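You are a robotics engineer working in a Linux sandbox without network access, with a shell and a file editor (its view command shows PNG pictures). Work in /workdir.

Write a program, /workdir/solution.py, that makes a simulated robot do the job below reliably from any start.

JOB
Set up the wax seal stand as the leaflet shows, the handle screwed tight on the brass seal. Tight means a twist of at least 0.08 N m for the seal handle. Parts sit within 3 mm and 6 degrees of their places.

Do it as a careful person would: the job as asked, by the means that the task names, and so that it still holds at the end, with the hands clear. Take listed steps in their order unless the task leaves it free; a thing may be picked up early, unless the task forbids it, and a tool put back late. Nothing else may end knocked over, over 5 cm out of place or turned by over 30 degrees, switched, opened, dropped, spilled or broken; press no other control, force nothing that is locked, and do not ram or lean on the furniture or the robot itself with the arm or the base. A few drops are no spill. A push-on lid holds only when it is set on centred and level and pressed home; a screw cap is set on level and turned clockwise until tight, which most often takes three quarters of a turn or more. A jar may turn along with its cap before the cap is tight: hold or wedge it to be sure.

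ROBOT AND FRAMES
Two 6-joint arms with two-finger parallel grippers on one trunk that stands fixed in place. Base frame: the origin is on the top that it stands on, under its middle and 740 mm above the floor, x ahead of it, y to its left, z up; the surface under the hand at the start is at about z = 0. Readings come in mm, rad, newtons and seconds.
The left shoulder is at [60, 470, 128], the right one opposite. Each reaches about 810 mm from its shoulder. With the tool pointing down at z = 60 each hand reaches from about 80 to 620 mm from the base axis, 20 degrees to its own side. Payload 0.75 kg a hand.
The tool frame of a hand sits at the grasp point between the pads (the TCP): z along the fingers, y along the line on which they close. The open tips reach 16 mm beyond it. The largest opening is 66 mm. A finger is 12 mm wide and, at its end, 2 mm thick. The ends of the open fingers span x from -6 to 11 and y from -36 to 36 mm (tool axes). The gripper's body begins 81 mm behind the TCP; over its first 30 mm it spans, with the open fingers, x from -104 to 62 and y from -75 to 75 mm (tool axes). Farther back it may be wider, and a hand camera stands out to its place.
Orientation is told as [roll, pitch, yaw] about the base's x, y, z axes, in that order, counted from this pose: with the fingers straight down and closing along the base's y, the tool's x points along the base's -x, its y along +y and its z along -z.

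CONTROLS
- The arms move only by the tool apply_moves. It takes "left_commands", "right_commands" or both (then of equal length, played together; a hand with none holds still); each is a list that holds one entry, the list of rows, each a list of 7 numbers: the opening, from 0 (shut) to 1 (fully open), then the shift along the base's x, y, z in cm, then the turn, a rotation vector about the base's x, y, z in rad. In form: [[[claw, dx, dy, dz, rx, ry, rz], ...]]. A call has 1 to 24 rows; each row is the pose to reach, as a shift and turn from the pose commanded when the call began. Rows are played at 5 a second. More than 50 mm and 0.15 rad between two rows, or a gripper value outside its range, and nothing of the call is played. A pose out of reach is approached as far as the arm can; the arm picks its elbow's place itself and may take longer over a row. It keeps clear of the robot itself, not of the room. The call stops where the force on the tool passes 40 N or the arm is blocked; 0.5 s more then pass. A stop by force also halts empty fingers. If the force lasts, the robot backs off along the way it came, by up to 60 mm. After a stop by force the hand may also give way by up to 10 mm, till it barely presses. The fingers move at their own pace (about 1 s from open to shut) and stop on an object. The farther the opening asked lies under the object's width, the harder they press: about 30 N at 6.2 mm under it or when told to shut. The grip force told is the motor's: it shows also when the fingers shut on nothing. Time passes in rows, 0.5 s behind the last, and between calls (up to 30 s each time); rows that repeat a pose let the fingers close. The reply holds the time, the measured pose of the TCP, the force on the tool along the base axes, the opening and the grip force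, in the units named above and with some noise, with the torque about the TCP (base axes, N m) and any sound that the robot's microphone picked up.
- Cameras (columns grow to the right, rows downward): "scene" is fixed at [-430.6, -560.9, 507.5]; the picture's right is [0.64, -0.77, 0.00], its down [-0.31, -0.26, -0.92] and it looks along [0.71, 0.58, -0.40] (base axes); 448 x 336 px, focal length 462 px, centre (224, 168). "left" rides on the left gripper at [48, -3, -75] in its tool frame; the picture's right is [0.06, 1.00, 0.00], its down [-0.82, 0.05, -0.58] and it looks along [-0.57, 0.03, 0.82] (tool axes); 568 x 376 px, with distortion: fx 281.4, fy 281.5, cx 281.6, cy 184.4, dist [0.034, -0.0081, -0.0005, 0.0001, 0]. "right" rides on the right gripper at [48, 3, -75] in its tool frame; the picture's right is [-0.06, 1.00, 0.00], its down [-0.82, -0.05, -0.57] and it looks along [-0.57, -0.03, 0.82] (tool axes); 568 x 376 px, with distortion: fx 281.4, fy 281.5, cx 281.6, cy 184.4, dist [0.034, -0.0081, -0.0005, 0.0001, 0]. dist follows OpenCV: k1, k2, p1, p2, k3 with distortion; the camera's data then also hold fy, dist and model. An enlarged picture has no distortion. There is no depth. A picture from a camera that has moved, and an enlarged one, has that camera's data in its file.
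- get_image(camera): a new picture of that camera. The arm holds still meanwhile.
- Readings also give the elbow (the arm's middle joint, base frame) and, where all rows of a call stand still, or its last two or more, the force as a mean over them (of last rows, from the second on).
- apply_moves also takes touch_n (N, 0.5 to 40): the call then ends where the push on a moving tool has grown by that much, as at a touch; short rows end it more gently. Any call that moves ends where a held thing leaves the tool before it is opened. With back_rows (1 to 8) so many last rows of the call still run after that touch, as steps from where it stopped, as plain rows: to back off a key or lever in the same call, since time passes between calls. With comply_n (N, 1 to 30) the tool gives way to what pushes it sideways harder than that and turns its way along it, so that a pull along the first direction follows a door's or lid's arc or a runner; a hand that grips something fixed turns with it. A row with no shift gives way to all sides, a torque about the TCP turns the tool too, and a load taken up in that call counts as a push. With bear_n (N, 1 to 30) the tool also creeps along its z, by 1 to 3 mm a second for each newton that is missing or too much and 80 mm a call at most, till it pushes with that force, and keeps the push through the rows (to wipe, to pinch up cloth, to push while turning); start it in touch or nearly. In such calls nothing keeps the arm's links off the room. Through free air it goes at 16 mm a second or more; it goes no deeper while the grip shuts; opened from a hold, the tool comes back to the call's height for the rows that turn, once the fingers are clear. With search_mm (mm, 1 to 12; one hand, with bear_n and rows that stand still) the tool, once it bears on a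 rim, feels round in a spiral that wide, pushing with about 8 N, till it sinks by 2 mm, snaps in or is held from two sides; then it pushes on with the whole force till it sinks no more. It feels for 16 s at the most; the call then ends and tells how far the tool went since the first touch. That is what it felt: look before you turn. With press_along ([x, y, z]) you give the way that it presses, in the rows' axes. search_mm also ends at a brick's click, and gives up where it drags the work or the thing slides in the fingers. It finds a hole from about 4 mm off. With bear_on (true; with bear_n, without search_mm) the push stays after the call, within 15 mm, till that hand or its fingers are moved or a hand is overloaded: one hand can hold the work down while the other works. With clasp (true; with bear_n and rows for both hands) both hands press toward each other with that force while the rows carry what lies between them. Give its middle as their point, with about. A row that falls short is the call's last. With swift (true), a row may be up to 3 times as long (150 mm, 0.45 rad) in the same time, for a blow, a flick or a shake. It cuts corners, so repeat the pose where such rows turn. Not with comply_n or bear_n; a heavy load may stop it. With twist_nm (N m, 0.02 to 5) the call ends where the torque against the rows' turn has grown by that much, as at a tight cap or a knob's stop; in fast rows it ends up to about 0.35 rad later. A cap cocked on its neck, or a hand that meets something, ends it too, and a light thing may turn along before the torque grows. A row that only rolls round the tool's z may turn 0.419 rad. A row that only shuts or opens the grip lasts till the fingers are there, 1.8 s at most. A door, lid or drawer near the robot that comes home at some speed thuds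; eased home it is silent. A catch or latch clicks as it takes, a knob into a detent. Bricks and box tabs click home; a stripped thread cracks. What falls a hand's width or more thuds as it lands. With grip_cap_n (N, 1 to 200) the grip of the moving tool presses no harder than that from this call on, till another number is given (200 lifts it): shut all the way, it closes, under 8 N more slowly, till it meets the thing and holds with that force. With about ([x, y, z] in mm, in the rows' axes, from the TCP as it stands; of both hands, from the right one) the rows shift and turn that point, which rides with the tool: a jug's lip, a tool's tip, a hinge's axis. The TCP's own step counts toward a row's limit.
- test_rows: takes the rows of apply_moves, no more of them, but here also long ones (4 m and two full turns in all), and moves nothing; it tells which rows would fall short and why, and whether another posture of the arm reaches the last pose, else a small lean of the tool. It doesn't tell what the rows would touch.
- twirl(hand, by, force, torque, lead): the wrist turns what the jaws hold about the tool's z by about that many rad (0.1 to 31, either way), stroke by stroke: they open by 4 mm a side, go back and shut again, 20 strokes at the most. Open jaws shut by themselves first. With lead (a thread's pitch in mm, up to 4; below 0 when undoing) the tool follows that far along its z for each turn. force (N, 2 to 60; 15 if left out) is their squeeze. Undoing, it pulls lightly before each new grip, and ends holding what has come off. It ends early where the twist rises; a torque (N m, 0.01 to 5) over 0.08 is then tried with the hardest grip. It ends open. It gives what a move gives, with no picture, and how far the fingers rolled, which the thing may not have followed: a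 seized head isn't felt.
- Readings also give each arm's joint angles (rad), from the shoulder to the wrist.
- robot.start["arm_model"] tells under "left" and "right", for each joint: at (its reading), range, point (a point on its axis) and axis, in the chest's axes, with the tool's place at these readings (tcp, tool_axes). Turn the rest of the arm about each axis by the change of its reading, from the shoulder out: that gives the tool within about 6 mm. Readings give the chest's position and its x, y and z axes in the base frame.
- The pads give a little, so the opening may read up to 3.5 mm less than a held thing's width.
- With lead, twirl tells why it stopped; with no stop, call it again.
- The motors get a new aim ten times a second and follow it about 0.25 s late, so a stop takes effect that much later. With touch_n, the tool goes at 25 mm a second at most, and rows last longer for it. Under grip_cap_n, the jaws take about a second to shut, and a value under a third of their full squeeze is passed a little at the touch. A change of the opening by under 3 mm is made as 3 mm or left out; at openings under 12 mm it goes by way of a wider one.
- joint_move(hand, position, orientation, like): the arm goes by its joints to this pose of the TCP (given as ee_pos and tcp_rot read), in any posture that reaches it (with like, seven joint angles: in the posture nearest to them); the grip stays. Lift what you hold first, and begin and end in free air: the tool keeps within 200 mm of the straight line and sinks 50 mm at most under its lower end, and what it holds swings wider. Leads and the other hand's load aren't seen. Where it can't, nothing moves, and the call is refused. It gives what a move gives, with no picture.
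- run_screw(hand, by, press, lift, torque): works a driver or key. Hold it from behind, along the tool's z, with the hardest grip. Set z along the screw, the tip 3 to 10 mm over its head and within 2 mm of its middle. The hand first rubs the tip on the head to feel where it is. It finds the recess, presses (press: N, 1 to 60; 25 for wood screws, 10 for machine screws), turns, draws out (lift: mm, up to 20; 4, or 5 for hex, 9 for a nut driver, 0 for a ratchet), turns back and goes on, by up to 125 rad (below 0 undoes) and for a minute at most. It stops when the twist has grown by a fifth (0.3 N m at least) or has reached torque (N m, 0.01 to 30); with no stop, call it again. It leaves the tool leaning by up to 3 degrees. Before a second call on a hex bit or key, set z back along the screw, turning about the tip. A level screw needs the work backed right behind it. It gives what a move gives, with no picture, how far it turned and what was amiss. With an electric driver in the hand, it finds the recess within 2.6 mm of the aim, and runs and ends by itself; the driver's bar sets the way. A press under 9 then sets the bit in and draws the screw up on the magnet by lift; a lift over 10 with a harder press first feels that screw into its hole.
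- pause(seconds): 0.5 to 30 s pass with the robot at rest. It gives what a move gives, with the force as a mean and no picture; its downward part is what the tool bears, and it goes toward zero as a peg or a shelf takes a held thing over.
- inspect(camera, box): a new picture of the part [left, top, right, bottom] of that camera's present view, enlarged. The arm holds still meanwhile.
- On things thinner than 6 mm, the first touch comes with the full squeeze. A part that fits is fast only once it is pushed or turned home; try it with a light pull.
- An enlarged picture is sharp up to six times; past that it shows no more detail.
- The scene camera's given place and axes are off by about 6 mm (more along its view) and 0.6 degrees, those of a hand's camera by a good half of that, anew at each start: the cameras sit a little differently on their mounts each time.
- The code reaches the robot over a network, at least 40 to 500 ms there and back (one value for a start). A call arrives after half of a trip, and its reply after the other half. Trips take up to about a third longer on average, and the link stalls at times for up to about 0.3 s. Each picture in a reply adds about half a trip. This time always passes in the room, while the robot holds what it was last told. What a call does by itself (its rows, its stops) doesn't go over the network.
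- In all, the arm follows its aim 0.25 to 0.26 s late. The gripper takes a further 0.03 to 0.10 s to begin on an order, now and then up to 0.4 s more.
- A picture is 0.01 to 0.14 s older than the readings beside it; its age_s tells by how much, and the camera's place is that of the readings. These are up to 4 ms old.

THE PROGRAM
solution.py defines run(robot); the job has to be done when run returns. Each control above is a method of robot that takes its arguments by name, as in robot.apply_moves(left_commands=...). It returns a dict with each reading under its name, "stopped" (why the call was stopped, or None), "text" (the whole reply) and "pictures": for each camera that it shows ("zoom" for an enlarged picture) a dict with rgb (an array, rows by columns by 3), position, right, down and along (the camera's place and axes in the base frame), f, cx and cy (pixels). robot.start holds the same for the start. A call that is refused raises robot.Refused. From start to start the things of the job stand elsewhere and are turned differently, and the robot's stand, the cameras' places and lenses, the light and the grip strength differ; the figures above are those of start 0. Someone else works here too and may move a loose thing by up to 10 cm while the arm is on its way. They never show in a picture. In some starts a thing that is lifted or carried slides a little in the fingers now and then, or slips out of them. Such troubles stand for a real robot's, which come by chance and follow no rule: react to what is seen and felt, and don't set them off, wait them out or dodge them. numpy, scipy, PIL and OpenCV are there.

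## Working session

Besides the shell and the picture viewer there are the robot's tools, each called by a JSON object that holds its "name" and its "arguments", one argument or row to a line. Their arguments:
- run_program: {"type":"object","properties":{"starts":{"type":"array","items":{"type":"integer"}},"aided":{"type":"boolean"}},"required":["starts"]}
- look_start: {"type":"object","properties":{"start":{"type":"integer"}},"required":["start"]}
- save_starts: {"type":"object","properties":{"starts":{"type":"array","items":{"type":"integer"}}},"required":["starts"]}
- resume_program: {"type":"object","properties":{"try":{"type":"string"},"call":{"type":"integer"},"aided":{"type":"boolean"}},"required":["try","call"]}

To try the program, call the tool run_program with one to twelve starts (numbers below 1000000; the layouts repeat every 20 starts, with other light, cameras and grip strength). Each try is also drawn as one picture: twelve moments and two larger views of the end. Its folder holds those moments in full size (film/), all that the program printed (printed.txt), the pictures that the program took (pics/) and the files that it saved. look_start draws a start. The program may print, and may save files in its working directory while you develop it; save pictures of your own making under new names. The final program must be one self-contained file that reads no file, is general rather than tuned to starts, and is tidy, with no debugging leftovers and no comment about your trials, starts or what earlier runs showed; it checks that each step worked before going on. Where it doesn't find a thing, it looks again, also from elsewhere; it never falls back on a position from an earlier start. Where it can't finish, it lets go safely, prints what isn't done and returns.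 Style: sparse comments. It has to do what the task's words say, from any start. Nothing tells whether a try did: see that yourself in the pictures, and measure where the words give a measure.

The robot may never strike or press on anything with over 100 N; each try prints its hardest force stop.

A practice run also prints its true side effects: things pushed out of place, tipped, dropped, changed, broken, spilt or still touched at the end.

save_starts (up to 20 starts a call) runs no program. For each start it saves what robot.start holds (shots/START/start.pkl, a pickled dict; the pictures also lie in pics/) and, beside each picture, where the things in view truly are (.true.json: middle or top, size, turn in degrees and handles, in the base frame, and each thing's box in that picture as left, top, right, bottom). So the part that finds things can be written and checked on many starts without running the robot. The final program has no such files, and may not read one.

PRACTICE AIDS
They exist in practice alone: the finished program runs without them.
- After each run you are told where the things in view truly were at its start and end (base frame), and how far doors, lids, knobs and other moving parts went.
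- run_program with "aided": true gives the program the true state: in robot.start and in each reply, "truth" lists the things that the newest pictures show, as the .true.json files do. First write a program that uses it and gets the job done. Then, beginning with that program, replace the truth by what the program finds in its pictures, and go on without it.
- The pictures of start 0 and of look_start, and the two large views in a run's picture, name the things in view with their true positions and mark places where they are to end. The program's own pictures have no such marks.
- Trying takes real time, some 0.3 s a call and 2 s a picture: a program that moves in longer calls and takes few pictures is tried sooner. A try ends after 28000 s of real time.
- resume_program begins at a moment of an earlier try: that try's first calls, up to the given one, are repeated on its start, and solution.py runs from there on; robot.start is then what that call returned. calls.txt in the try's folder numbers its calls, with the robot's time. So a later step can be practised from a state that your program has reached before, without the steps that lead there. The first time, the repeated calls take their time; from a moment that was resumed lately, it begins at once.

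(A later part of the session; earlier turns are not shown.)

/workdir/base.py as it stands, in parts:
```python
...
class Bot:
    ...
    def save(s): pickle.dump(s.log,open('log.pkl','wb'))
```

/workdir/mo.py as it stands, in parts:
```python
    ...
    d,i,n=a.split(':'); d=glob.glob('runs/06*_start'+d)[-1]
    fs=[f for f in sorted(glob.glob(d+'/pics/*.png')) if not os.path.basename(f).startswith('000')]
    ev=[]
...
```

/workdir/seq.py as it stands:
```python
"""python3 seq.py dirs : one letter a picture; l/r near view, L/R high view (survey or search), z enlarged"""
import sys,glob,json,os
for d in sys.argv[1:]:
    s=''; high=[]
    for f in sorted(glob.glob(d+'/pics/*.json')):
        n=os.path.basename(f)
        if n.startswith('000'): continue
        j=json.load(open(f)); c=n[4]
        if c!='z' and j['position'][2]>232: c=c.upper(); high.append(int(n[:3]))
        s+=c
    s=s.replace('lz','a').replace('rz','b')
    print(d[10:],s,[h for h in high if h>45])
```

```bash
cd /workdir && for s in 071_start551 072_start554 072_start556 071_start541 072_start555; do echo "== $s"; ls runs/$s; ls runs/$s/pics | grep png | tr '\n' ' ' | head -c 2500; echo; cat runs/$s/printed.txt; grep -iE "thud|left the|slip|sound" runs/$s/calls.txt | head; done
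```

```text
== 071_start551
calls.txt
film
film.png
pics
printed.txt
solution.py
000_left.png 000_right.png 000_scene.png 004_left.png 008_right.png 012_left.png 016_left.png 020_left.png 023_left.png 029_right.png 033_right.png 035_right.png 038_right.png 042_right.png 048_right.png 049_zoom.png 059_right.png 060_zoom.png 064_right.png 065_zoom.png 069_right.png 070_zoom.png 076_right.png 077_zoom.png 082_right.png 083_zoom.png 088_right.png 089_zoom.png 095_right.png 099_right.png 100_zoom.png 109_right.png 110_zoom.png 114_right.png 115_zoom.png 118_right.png 119_zoom.png 126_right.png 127_zoom.png 136_right.png 137_zoom.png 147_right.png 148_zoom.png 154_right.png 155_zoom.png 164_right.png 165_zoom.png 170_right.png 171_zoom.png 177_left.png 181_left.png 182_zoom.png 192_left.png 193_zoom.png 197_left.png 198_zoom.png 201_left.png 202_zoom.png 219_left.png 220_zoom.png 225_left.png 226_zoom.png 231_left.png 235_left.png 236_zoom.png 246_left.png 247_zoom.png 255_left.png 256_zoom.png 259_left.png 260_zoom.png 263_left.png 268_left.png 269_zoom.png 278_left.png 279_zoom.png 284_left.png 285_zoom.png 288_left.png 289_zoom.png 306_left.png 307_zoom.png 312_left.png 313_zoom.png 320_right.png 323_right.png 324_zoom.png 335_right.png 336_zoom.png 341_right.png 342_zoom.png 356_right.png 358_right.png 359_zoom.png 372_right.png 373_zoom.png 376_right.png 377_zoom.png 380_right.png 381_zoom.png 386_right.png 387_zoom.png 392_right.png 393_zoom.png 399_right.png 400_zoom.png 404_right.png 405_zoom.png 412_right.png 413_zoom.png 423_right.png 424_zoom.png 431_right.png 432_zoom.png 438_right.png 439_zoom.png 448_right.png 449_zoom.png 458_right.png 459_zoom.png 468_right.png 469_zoom.png 479_right.png 480_zoom.png 491_right.png 492_zoom.png 525_left.png 526_zoom.png 531_right.png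 532_zoom.png 
Done.
== 072_start554
calls.txt
film
film.png
pics
printed.txt
solution.py
000_left.png 000_right.png 000_scene.png 004_left.png 008_right.png 012_left.png 016_left.png 018_left.png 021_left.png 025_right.png 029_right.png 031_right.png 035_right.png 040_left.png 044_left.png 045_zoom.png 050_left.png 051_zoom.png 052_zoom.png 053_zoom.png 058_left.png 059_zoom.png 062_left.png 066_left.png 068_left.png 070_zoom.png 072_left.png 076_left.png 077_zoom.png 082_left.png 085_left.png 086_zoom.png 096_left.png 097_zoom.png 101_left.png 102_zoom.png 106_left.png 107_zoom.png 114_left.png 115_zoom.png 120_left.png 121_zoom.png 125_left.png 126_zoom.png 133_right.png 136_right.png 137_zoom.png 146_right.png 147_zoom.png 151_right.png 152_zoom.png 155_right.png 156_zoom.png 168_right.png 169_zoom.png 174_right.png 175_zoom.png 181_left.png 185_left.png 186_zoom.png 194_left.png 195_zoom.png 199_left.png 200_zoom.png 203_left.png 204_zoom.png 210_left.png 211_zoom.png 216_left.png 217_zoom.png 222_right.png 225_right.png 226_zoom.png 235_right.png 236_zoom.png 246_left.png 247_zoom.png 252_right.png 253_zoom.png 257_right.png 260_right.png 261_zoom.png 270_right.png 271_zoom.png 275_right.png 276_zoom.png 290_right.png 295_right.png 296_zoom.png 306_right.png 307_zoom.png 311_right.png 312_zoom.png 324_right.png 327_right.png 328_zoom.png 338_right.png 339_zoom.png 342_right.png 343_zoom.png 346_right.png 347_zoom.png 359_right.png 360_zoom.png 365_right.png 366_zoom.png 370_right.png 374_right.png 375_zoom.png 383_right.png 384_zoom.png 390_right.png 391_zoom.png 403_right.png 406_right.png 407_zoom.png 417_right.png 418_zoom.png 421_right.png 422_zoom.png 425_right.png 426_zoom.png 431_right.png 432_zoom.png 437_right.png 438_zoom.png 445_right.png 446_zoom.png 450_right.png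 451_zoom.png 461_right.png 462_zoom.png 469_right.png 470_zoom.png 481_right.png 482_zoom.png 488_right.png 489_zoom.png 495_right.png 496_zoom.png 502_right.png 503_zoom.png 514_right.png 515_zoom.png 524_right.png 525_zoom.png 557_right.png 558_zoom.png 594_left.png 595_zoom.png 599_right.png 600_zoom.png 
Done.
== 072_start556
calls.txt
film
film.png
pics
printed.txt
solution.py
000_left.png 000_right.png 000_scene.png 004_left.png 008_right.png 012_left.png 016_left.png 018_left.png 022_left.png 027_right.png 031_right.png 033_right.png 037_right.png 044_left.png 048_left.png 049_zoom.png 059_left.png 060_zoom.png 064_left.png 065_zoom.png 069_left.png 070_zoom.png 075_left.png 076_zoom.png 081_left.png 082_zoom.png 090_right.png 091_zoom.png 095_right.png 099_right.png 100_zoom.png 101_zoom.png 114_right.png 115_zoom.png 118_right.png 120_zoom.png 123_right.png 124_zoom.png 130_right.png 131_zoom.png 136_right.png 137_zoom.png 143_left.png 144_zoom.png 146_left.png 149_left.png 150_zoom.png 163_left.png 164_zoom.png 173_left.png 174_zoom.png 177_left.png 178_zoom.png 182_left.png 183_zoom.png 187_left.png 189_left.png 190_zoom.png 209_left.png 210_zoom.png 214_left.png 215_zoom.png 218_left.png 222_left.png 223_zoom.png 231_left.png 232_zoom.png 236_left.png 237_zoom.png 240_left.png 241_zoom.png 246_left.png 247_zoom.png 253_left.png 254_zoom.png 259_right.png 263_right.png 264_zoom.png 272_right.png 273_zoom.png 283_left.png 284_zoom.png 288_right.png 290_zoom.png 292_right.png 294_right.png 295_zoom.png 305_right.png 306_zoom.png 309_right.png 310_zoom.png 313_right.png 314_zoom.png 324_right.png 326_zoom.png 335_right.png 336_zoom.png 353_right.png 354_zoom.png 357_right.png 358_zoom.png 363_right.png 364_zoom.png 369_right.png 370_zoom.png 375_right.png 378_right.png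 379_zoom.png 390_right.png 391_zoom.png 396_right.png 397_zoom.png 408_right.png 411_right.png 412_zoom.png 423_right.png 424_zoom.png 427_right.png 428_zoom.png 431_right.png 432_zoom.png 438_right.png 439_zoom.png 445_right.png 446_zoom.png 452_right.png 453_zoom.png 457_right.png 458_zoom.png 464_right.png 465_zoom.png 476_right.png 477_zoom.png 487_right.png 488_zoom.png 499_right.png 500_zoom.png 510_right.png 511_zoom.png 518_right.png 519_zoom.png 528_right.png 529_zoom.png 535_right.png 536_zoom.png 572_right.png 573_zoom.png 611_left.png 612_zoom.png 618_right.png 619_zoom.png 
Done.
== 071_start541
calls.txt
film
film.png
pics
printed.txt
solution.py
000_left.png 000_right.png 000_scene.png 004_left.png 008_right.png 012_left.png 016_left.png 018_left.png 022_left.png 027_right.png 031_right.png 035_right.png 039_right.png 046_left.png 047_zoom.png 049_left.png 051_zoom.png 053_left.png 055_zoom.png 056_zoom.png 061_left.png 062_zoom.png 066_left.png 067_zoom.png 068_left.png 070_zoom.png 071_zoom.png 072_left.png 074_zoom.png 078_left.png 079_zoom.png 088_left.png 089_zoom.png 094_left.png 095_zoom.png 098_left.png 099_zoom.png 105_left.png 106_zoom.png 111_left.png 112_zoom.png 116_left.png 117_zoom.png 122_left.png 126_left.png 127_zoom.png 128_zoom.png 138_left.png 139_zoom.png 143_left.png 144_zoom.png 148_left.png 149_zoom.png 162_left.png 163_zoom.png 168_left.png 169_zoom.png 174_left.png 177_left.png 178_zoom.png 191_left.png 192_zoom.png 197_left.png 198_zoom.png 201_left.png 202_zoom.png 208_left.png 209_zoom.png 214_left.png 215_zoom.png 222_right.png 223_zoom.png 225_right.png 228_right.png 229_zoom.png 241_right.png 242_zoom.png 245_right.png 246_zoom.png 249_right.png 250_zoom.png 257_right.png 258_zoom.png 263_right.png 264_zoom.png 268_right.png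 270_right.png 271_zoom.png 279_right.png 280_zoom.png 285_right.png 286_zoom.png 299_right.png 302_right.png 303_zoom.png 311_right.png 312_zoom.png 316_right.png 317_zoom.png 320_right.png 321_zoom.png 326_right.png 327_zoom.png 333_right.png 334_zoom.png 340_right.png 341_zoom.png 345_right.png 346_zoom.png 353_right.png 354_zoom.png 365_right.png 366_zoom.png 373_right.png 374_zoom.png 384_right.png 385_zoom.png 394_right.png 395_zoom.png 406_right.png 407_zoom.png 413_right.png 414_zoom.png 421_right.png 422_zoom.png 454_right.png 455_zoom.png 490_left.png 491_zoom.png 496_right.png 497_zoom.png 
Done.
== 072_start555
calls.txt
film
film.png
pics
printed.txt
solution.py
000_left.png 000_right.png 000_scene.png 004_left.png 008_right.png 012_left.png 016_left.png 019_left.png 021_left.png 026_right.png 030_right.png 033_right.png 037_right.png 041_right.png 047_right.png 048_zoom.png 059_right.png 060_zoom.png 065_right.png 066_zoom.png 070_right.png 071_zoom.png 078_right.png 079_zoom.png 085_right.png 086_zoom.png 091_right.png 092_zoom.png 099_left.png 100_zoom.png 101_zoom.png 102_left.png 103_zoom.png 107_left.png 108_zoom.png 120_left.png 121_zoom.png 125_left.png 126_zoom.png 130_left.png 131_zoom.png 138_left.png 139_zoom.png 144_left.png 145_zoom.png 150_left.png 152_left.png 153_zoom.png 162_left.png 163_zoom.png 168_left.png 169_zoom.png 172_left.png 173_zoom.png 178_left.png 179_zoom.png 184_left.png 185_zoom.png 191_right.png 194_right.png 195_zoom.png 204_right.png 205_zoom.png 210_right.png 211_zoom.png 214_right.png 215_zoom.png 234_right.png 235_zoom.png 238_right.png 239_zoom.png 251_right.png 252_zoom.png 256_right.png 257_zoom.png 262_right.png 265_right.png 266_zoom.png 278_right.png 279_zoom.png 283_right.png 284_zoom.png 297_right.png 300_right.png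 301_zoom.png 310_right.png 311_zoom.png 315_right.png 316_zoom.png 319_right.png 320_zoom.png 325_right.png 326_zoom.png 332_right.png 333_zoom.png 339_right.png 340_zoom.png 344_right.png 345_zoom.png 356_right.png 357_zoom.png 363_right.png 364_zoom.png 371_right.png 372_zoom.png 379_right.png 380_zoom.png 386_right.png 387_zoom.png 394_right.png 395_zoom.png 401_right.png 402_zoom.png 409_right.png 410_zoom.png 444_right.png 445_zoom.png 484_left.png 485_zoom.png 489_right.png 490_zoom.png 
Done.
```

```bash
cd /workdir && cat > mo2.py <<'EOF'
import sys,glob,os,cv2,numpy as np
from PIL import Image
rows=[]
for a in sys.argv[1:]:
    d,i,j=a.split(':'); d=glob.glob('runs/07[12]_start'+d)[-1]
    fs=[f for f in sorted(glob.glob(d+'/pics/*.png')) if int(i)<=int(os.path.basename(f)[:3])<=int(j)]
    ev=[]
    for k,f in enumerate(fs):
        if 'zoom' in f and k and 'zoom' not in fs[k-1]: ev[-1]=f
        else: ev.append(f)
    ims=[]
    for f in ev[:7]:
        im=np.array(Image.open(f).convert('RGB').resize((260,190))); cv2.putText(im,d.split('start')[1]+' '+os.path.basename(f)[:5],(2,14),0,.5,(0,255,0),1); ims.append(im)
    rows.append(np.hstack(ims))
w=max(r.shape[1] for r in rows)
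Image.fromarray(np.vstack([np.pad(r,((0,2),(0,w-r.shape[1]),(0,0))) for r in rows])).save('m.png')
EOF
python3 mo2.py 551:231:279 554:40:86 554:222:276 556:143:190 556:189:237 556:259:310; sed -n 245,262p runs/071_start551/calls.txt | cut -c1-260; python3 seq.py runs/071_* runs/072_*
```

```text
245 417.6 s apply_moves
246 417.9 s get_image
247 418.4 s inspect
248 420.0 s apply_moves
249 421.6 s apply_moves
250 421.9 s get_image
251 422.4 s inspect
252 424.0 s apply_moves
253 425.2 s apply_moves
254 426.3 s apply_moves
255 427.5 s apply_moves
256 429.3 s apply_moves
257 430.6 s apply_moves
258 431.8 s apply_moves
259 432.9 s apply_moves
260 434.1 s apply_moves
261 436.1 s apply_moves
262 437.4 s apply_moves
tart541 LRLLLLRRRRaaazaaazaaaaaaaalazaaaaalaaaaaabrbbbbbbrbbbrbbbbbbbbbbbbbbbbbab []
tart542 LRLLLLRRRRlaaaaaarbbbbbbalaaaaaarbbbbbbrbbbrbbbbbbbbbbbbbbbbbbbab []
tart543 LRLLLLRRRRlaaaaaaaaaaaaarbbbbbblaaaaaarbbbbbbbbbbrbbbrbbbbbbbbbbbbbbbbbab []
tart544 LRLLLLRRRRlaaaaaarbbbbbblaaaaaarbbbbbbbrbbbrbbbbbbbbbbbbbbbbbbab []
tart545 LRLLLLRRRRlaaaaaaaaarbbbbbbblaaaaaarbbbbbbrbbbrbbbbbbbbbbbbbbbbbab []
tart546 LRLLLLRRRRlaaaaaalaaaaaaalaaaaaalaaaaaaarbbbrbbbbbbbbbbbbbbbbbab []
tart547 LRLLLLRRRRlaaaaaalaaaaaalaaaaaarbbbbbbrbbbrbbbbbbbbbbbbbbbbbab []
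tart548 LRLLLLRRRRlaaaaaaaalaaaaaaaaaalaaaaaaarbbbbbbbbbrbbbrbbbbbbbbbbbbbbbbbbbab []
tart549 LRLLLLRRRRaaaaaaabrbbbbbblaaaaaarbbbbbbrbbbrbrbbbbbbbbbbbbbbbbbab []
tart550 LRLLLLRRRRlaaaaaarbbbbbblaaaaaaaarbbbbbbbrbbbrbbbrbbbbbbbbbbbbbbbbbab []
tart551 LRLLLLRRRRrbbbbbbbrbbbbbbbbbblaaaaaalaaaLzlaaaaaarbbbrbbbbbbbbbbbbbbbbbab [259]
tart552 LRLLLLRRRRlaaaaaarbbbbbblaaaaaarbbbbbbbbbrbbbrbbbbbbbbbbbbbbbbbbab []
tart553 LRLLLLRRRRlaaaaaarbbbbbblaaaaaarbbbbbbbbbbrbbbbbbrbbbrbbbbbbbbbbbbbbbbbab []
tart554 LRLLLLRRRRlaazzLzLLLzlalaaaaaaarbbbbbblaaaaaarbbaRzrbbbrbbbrbbbbbbrbbbrbbbbbbbbbbbbbbbbbab [58, 62, 66, 68, 252]
tart555 LRLLLLRRRRrbbbbbbbazaaaaaaalaaaaaarbbbbbbbbrbbbrbbbbbbbbbbbbbbbbbab []
tart556 LRLLLLRRRRlaaaaaabrbzbbbbbalaaaLzalaaLzlaaaaaarbbaRzrbbbbbbbbbbrbbbrbbbbbbbbbbbbbbbbbab [177, 214, 288]
tart557 LRLLLLRRRRrbbbrbbbbbbbrbbbbbbbblaaaaaaarbbbbbbrbbbrbbbbbbbbbbbbbbbbbab []
tart558 LRLLLLRRRRLRLRLRlRLzRzalaaaaaabrbbbbbblaaaaaarbbbbbbrbbbrbbbbbbbbbbbbbbbbbbbbbab [50, 56, 60, 65, 74, 79, 85]
tart559 LRLLLLRRRRrbbbbbbbrbbbbbbalaaaaaabrbbbbbbbrbbbrbbbrbbbbbbbbbbbbbbbbbab []
tart560 LRLLLLRRRRrbbbbbbbrbzrbbbbbbbbblaaaaaarbbbbbbrbbbrbbbbbbbbbbbbbbbbbbbab []
```

View /workdir/m.png

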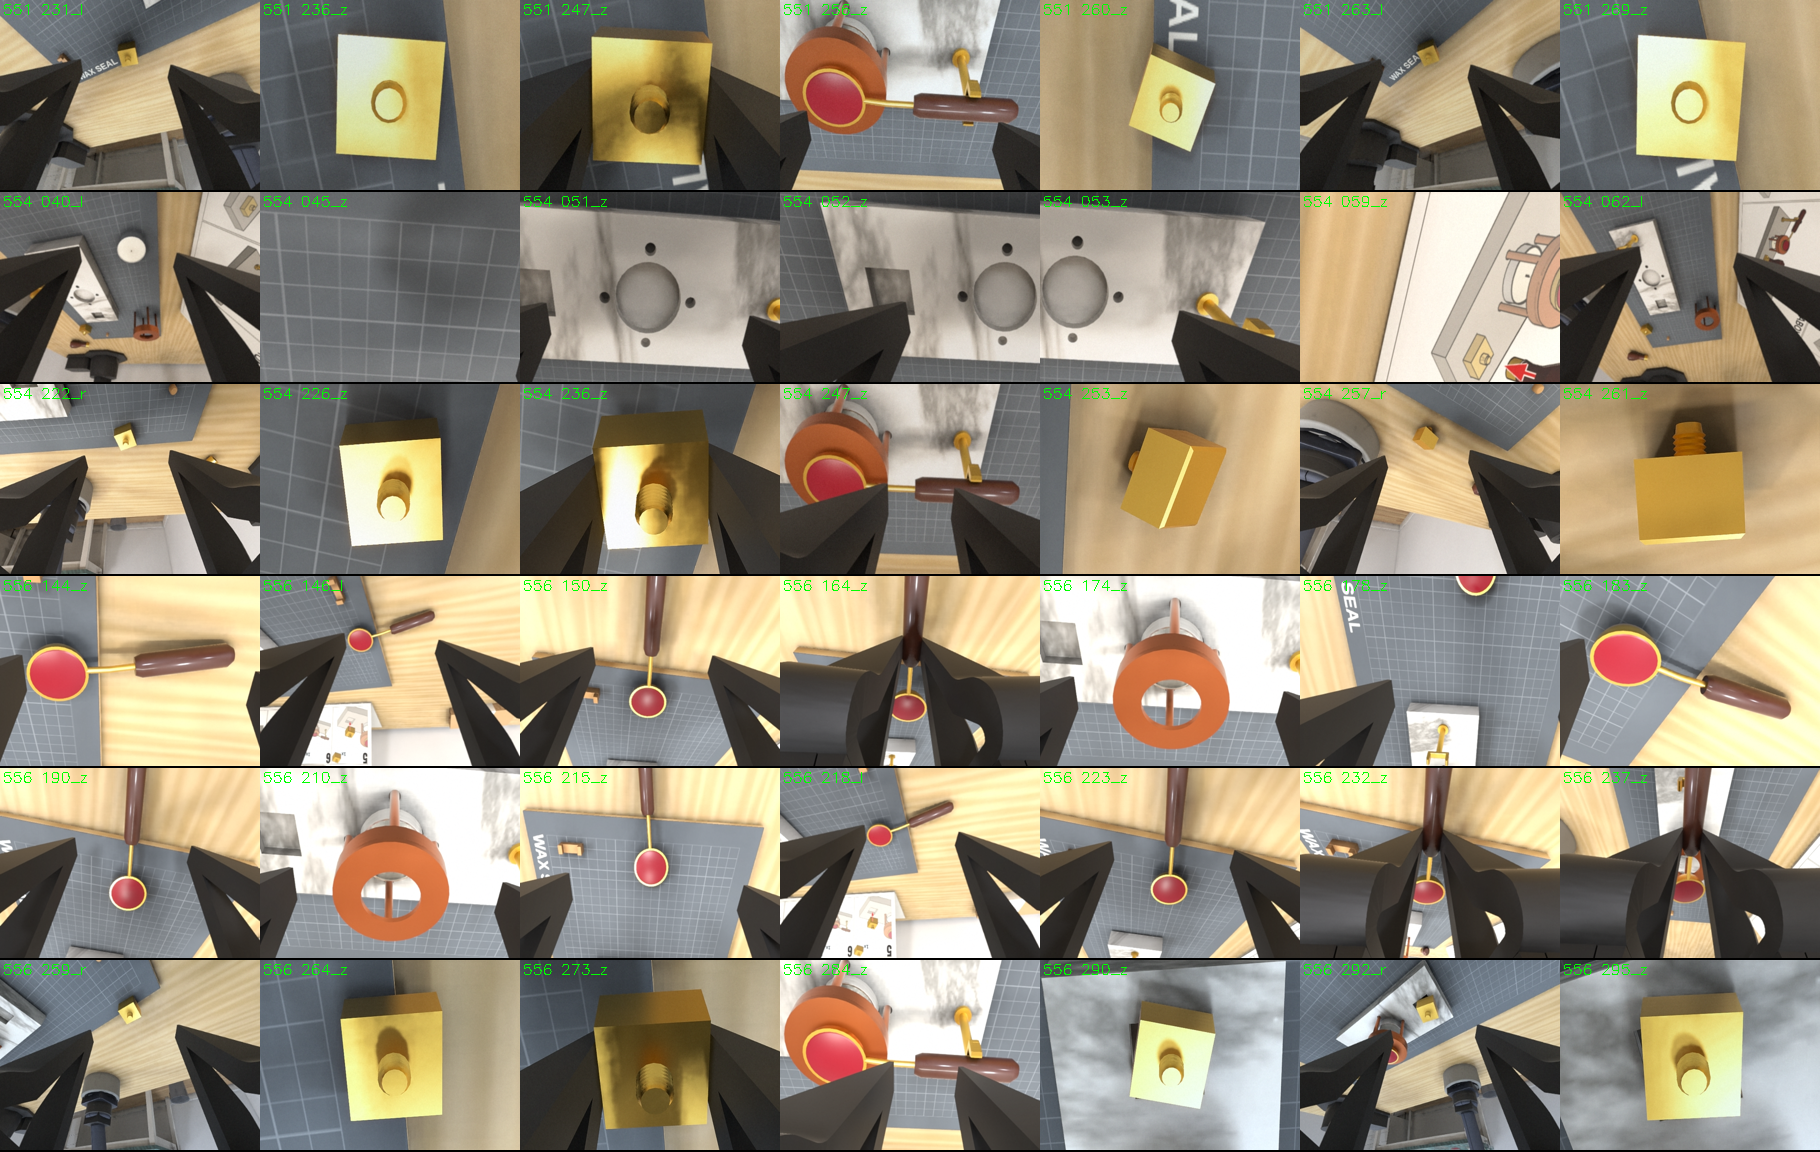

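```bash
cd /workdir && cat > ev.py <<'EOF'
import sys,glob,os
for s in sys.argv[1:]:
    d=glob.glob('runs/07[12]_start'+s)[-1]
    fs=[os.path.basename(f) for f in sorted(glob.glob(d+'/pics/*.png'))][3:]
    out=[]
    for k,f in enumerate(fs):
        if 'zoom' not in f and (k+1==len(fs) or 'zoom' not in fs[k+1]) and int(f[:3])>38: out.append(f[:5])
    print(s,out)
EOF
python3 ev.py 541 542 543 544 545 546 547 548 549 550 552 553 555 557 558 559 560
```

```text
541 ['039_r', '122_l', '174_l', '225_r', '268_r', '299_r']
542 ['042_l', '091_r', '152_l', '194_r', '232_r', '266_r']
543 ['042_l', '155_r', '200_l', '247_r', '350_r', '383_r']
544 ['042_l', '092_r', '138_l', '183_r', '258_r', '291_r']
545 ['044_l', '131_r', '197_l', '242_r', '282_r', '312_r']
546 ['042_l', '089_l', '142_l', '185_l', '262_r', '293_r']
547 ['041_l', '086_l', '127_l', '170_r', '212_r', '249_r']
548 ['044_l', '127_l', '233_l', '292_r', '369_r', '404_r']
549 ['093_r', '145_l', '186_r', '231_r', '262_r', '268_r']
550 ['045_l', '092_r', '139_l', '217_r', '272_r', '303_r', '336_r']
552 ['041_l', '094_r', '139_l', '185_r', '263_r', '298_r']
553 ['045_l', '088_r', '136_l', '184_r', '251_r', '305_r', '339_r']
555 ['041_r', '150_l', '191_r', '262_r', '297_r']
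557 ['039_r', '080_r', '131_r', '209_l', '275_r', '314_r', '348_r']
558 ['040_l', '045_r', '050_l', '056_r', '060_l', '065_r', '069_l', '074_r', '093_l', '151_r', '204_l', '253_r', '303_r', '336_r']
559 ['040_r', '099_r', '154_l', '207_r', '257_r', '291_r', '322_r']
560 ['090_r', '105_r', '191_l', '234_r', '275_r', '309_r']
```

View /workdir/runs/072_start560/film.png

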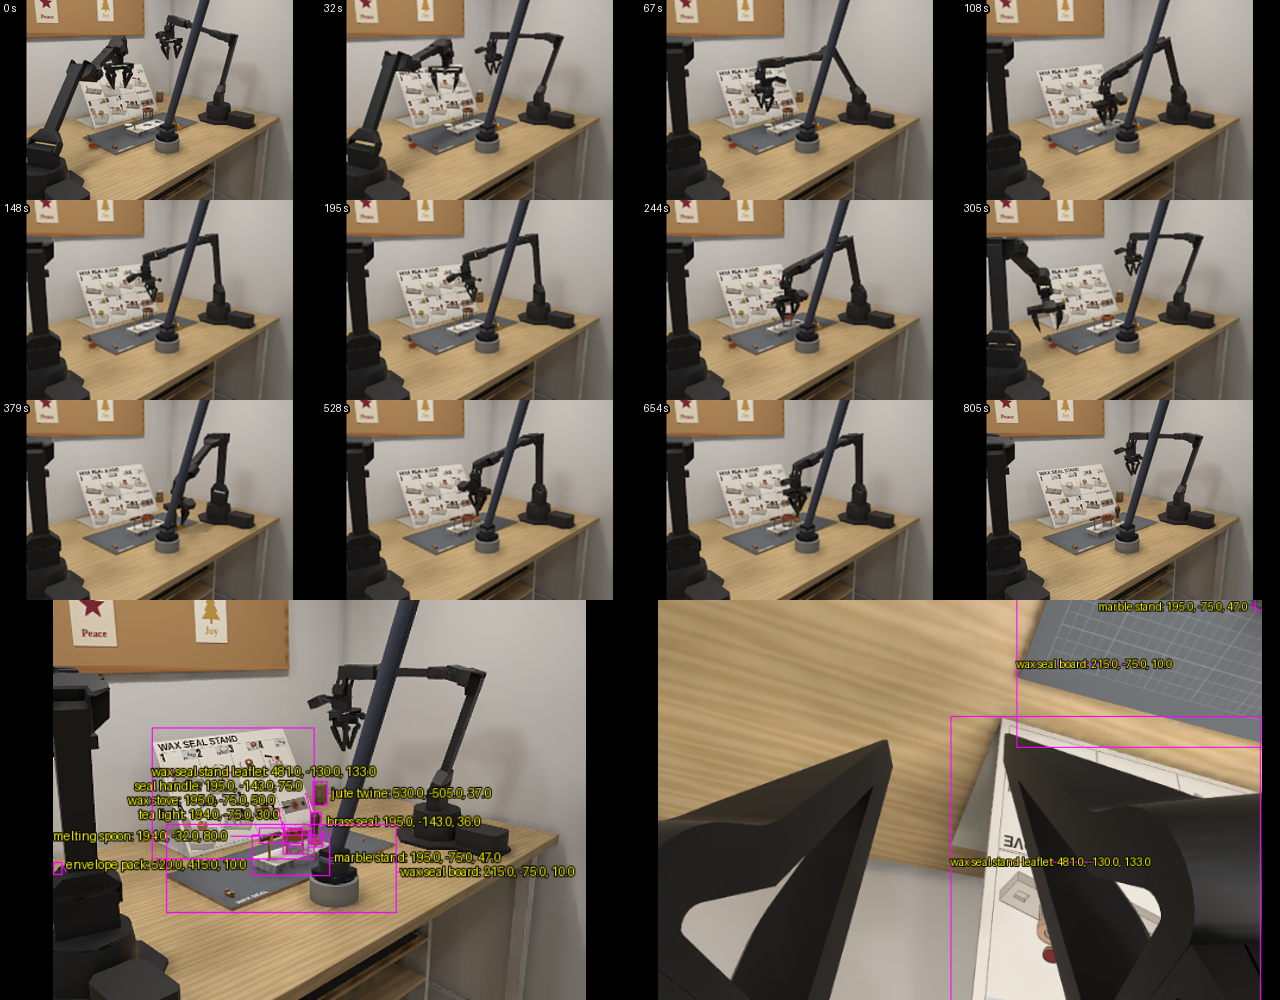

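```bash
cd /workdir && sed -i 's/ev\[:7\]/ev[:10]/; s/(260,190)/(190,140)/' mo2.py && python3 mo2.py 541:46:90 549:231:290 550:272:360 553:205:275 557:39:110 559:257:345 560:88:130 555:98:125
```

```text
(no output)
```

View /workdir/m.png

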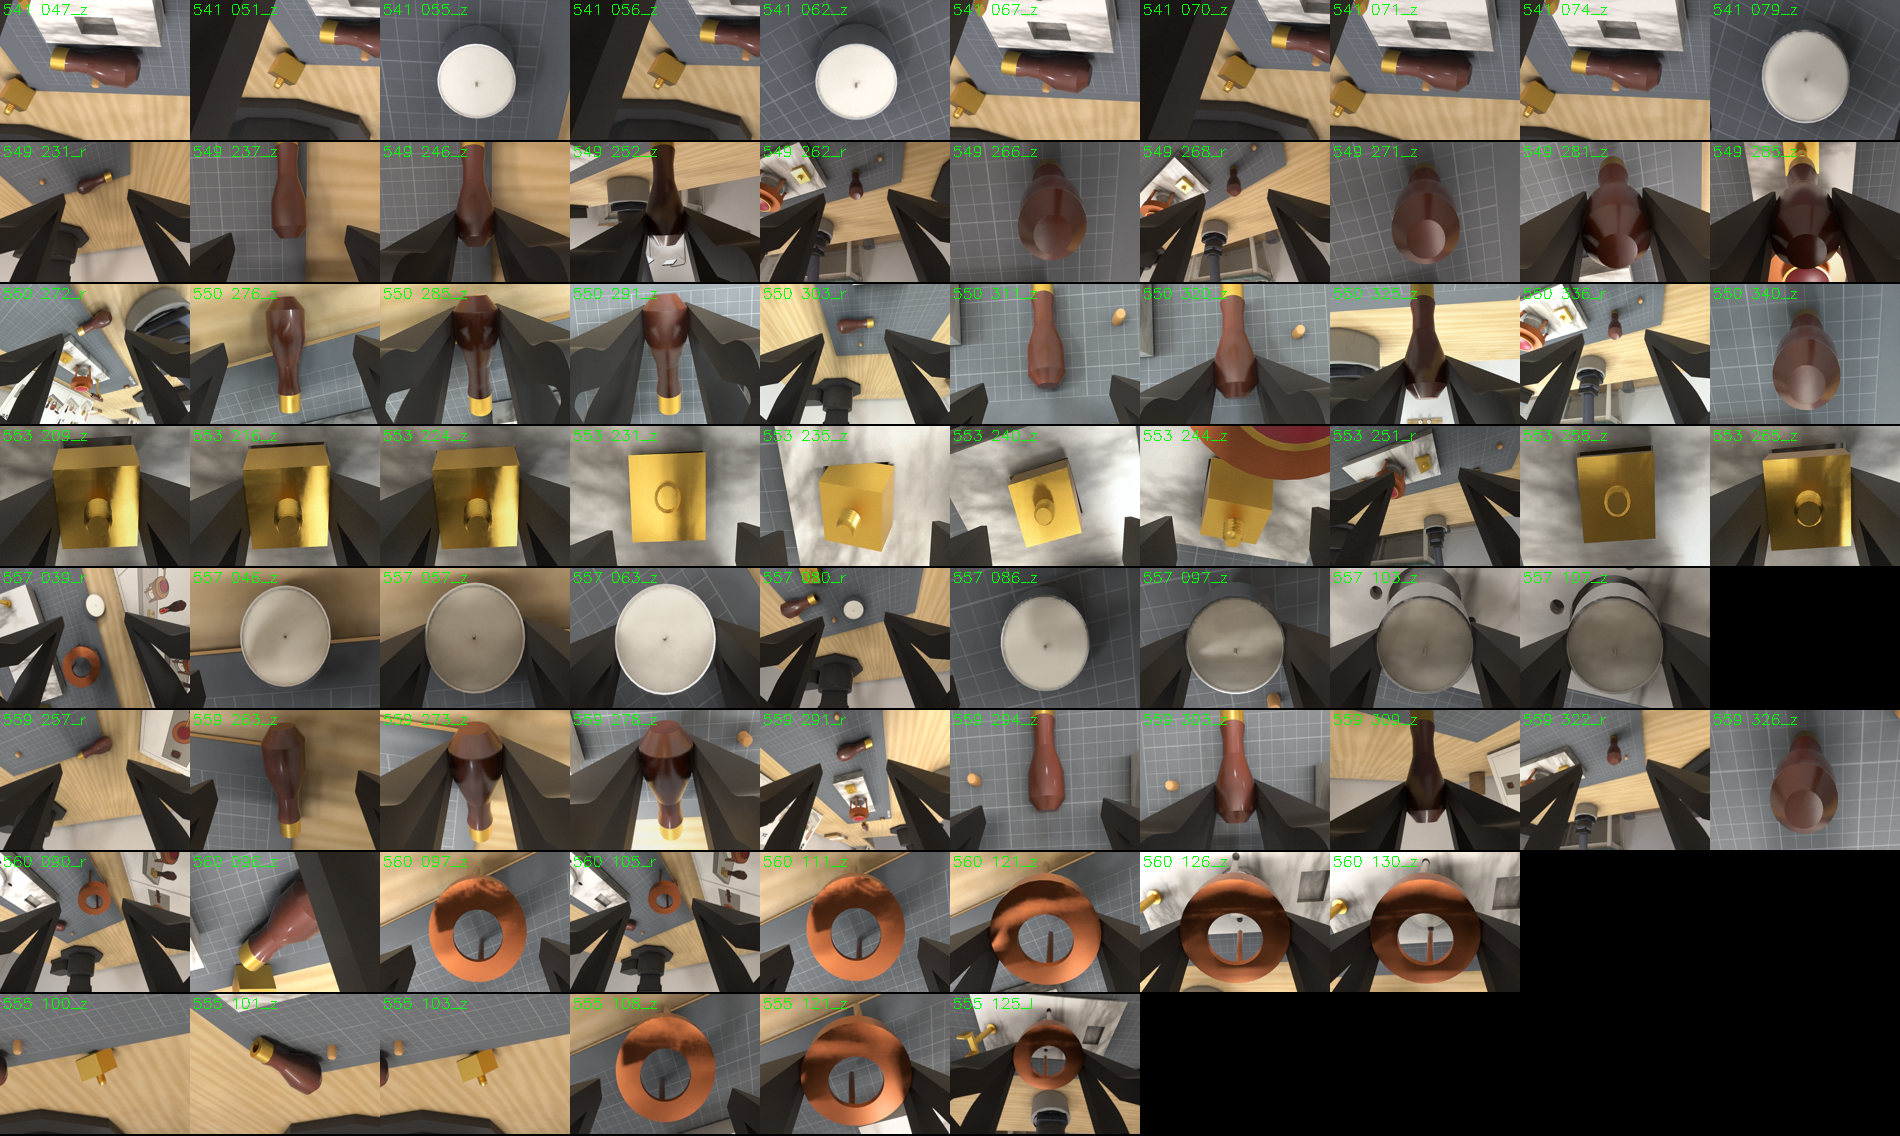

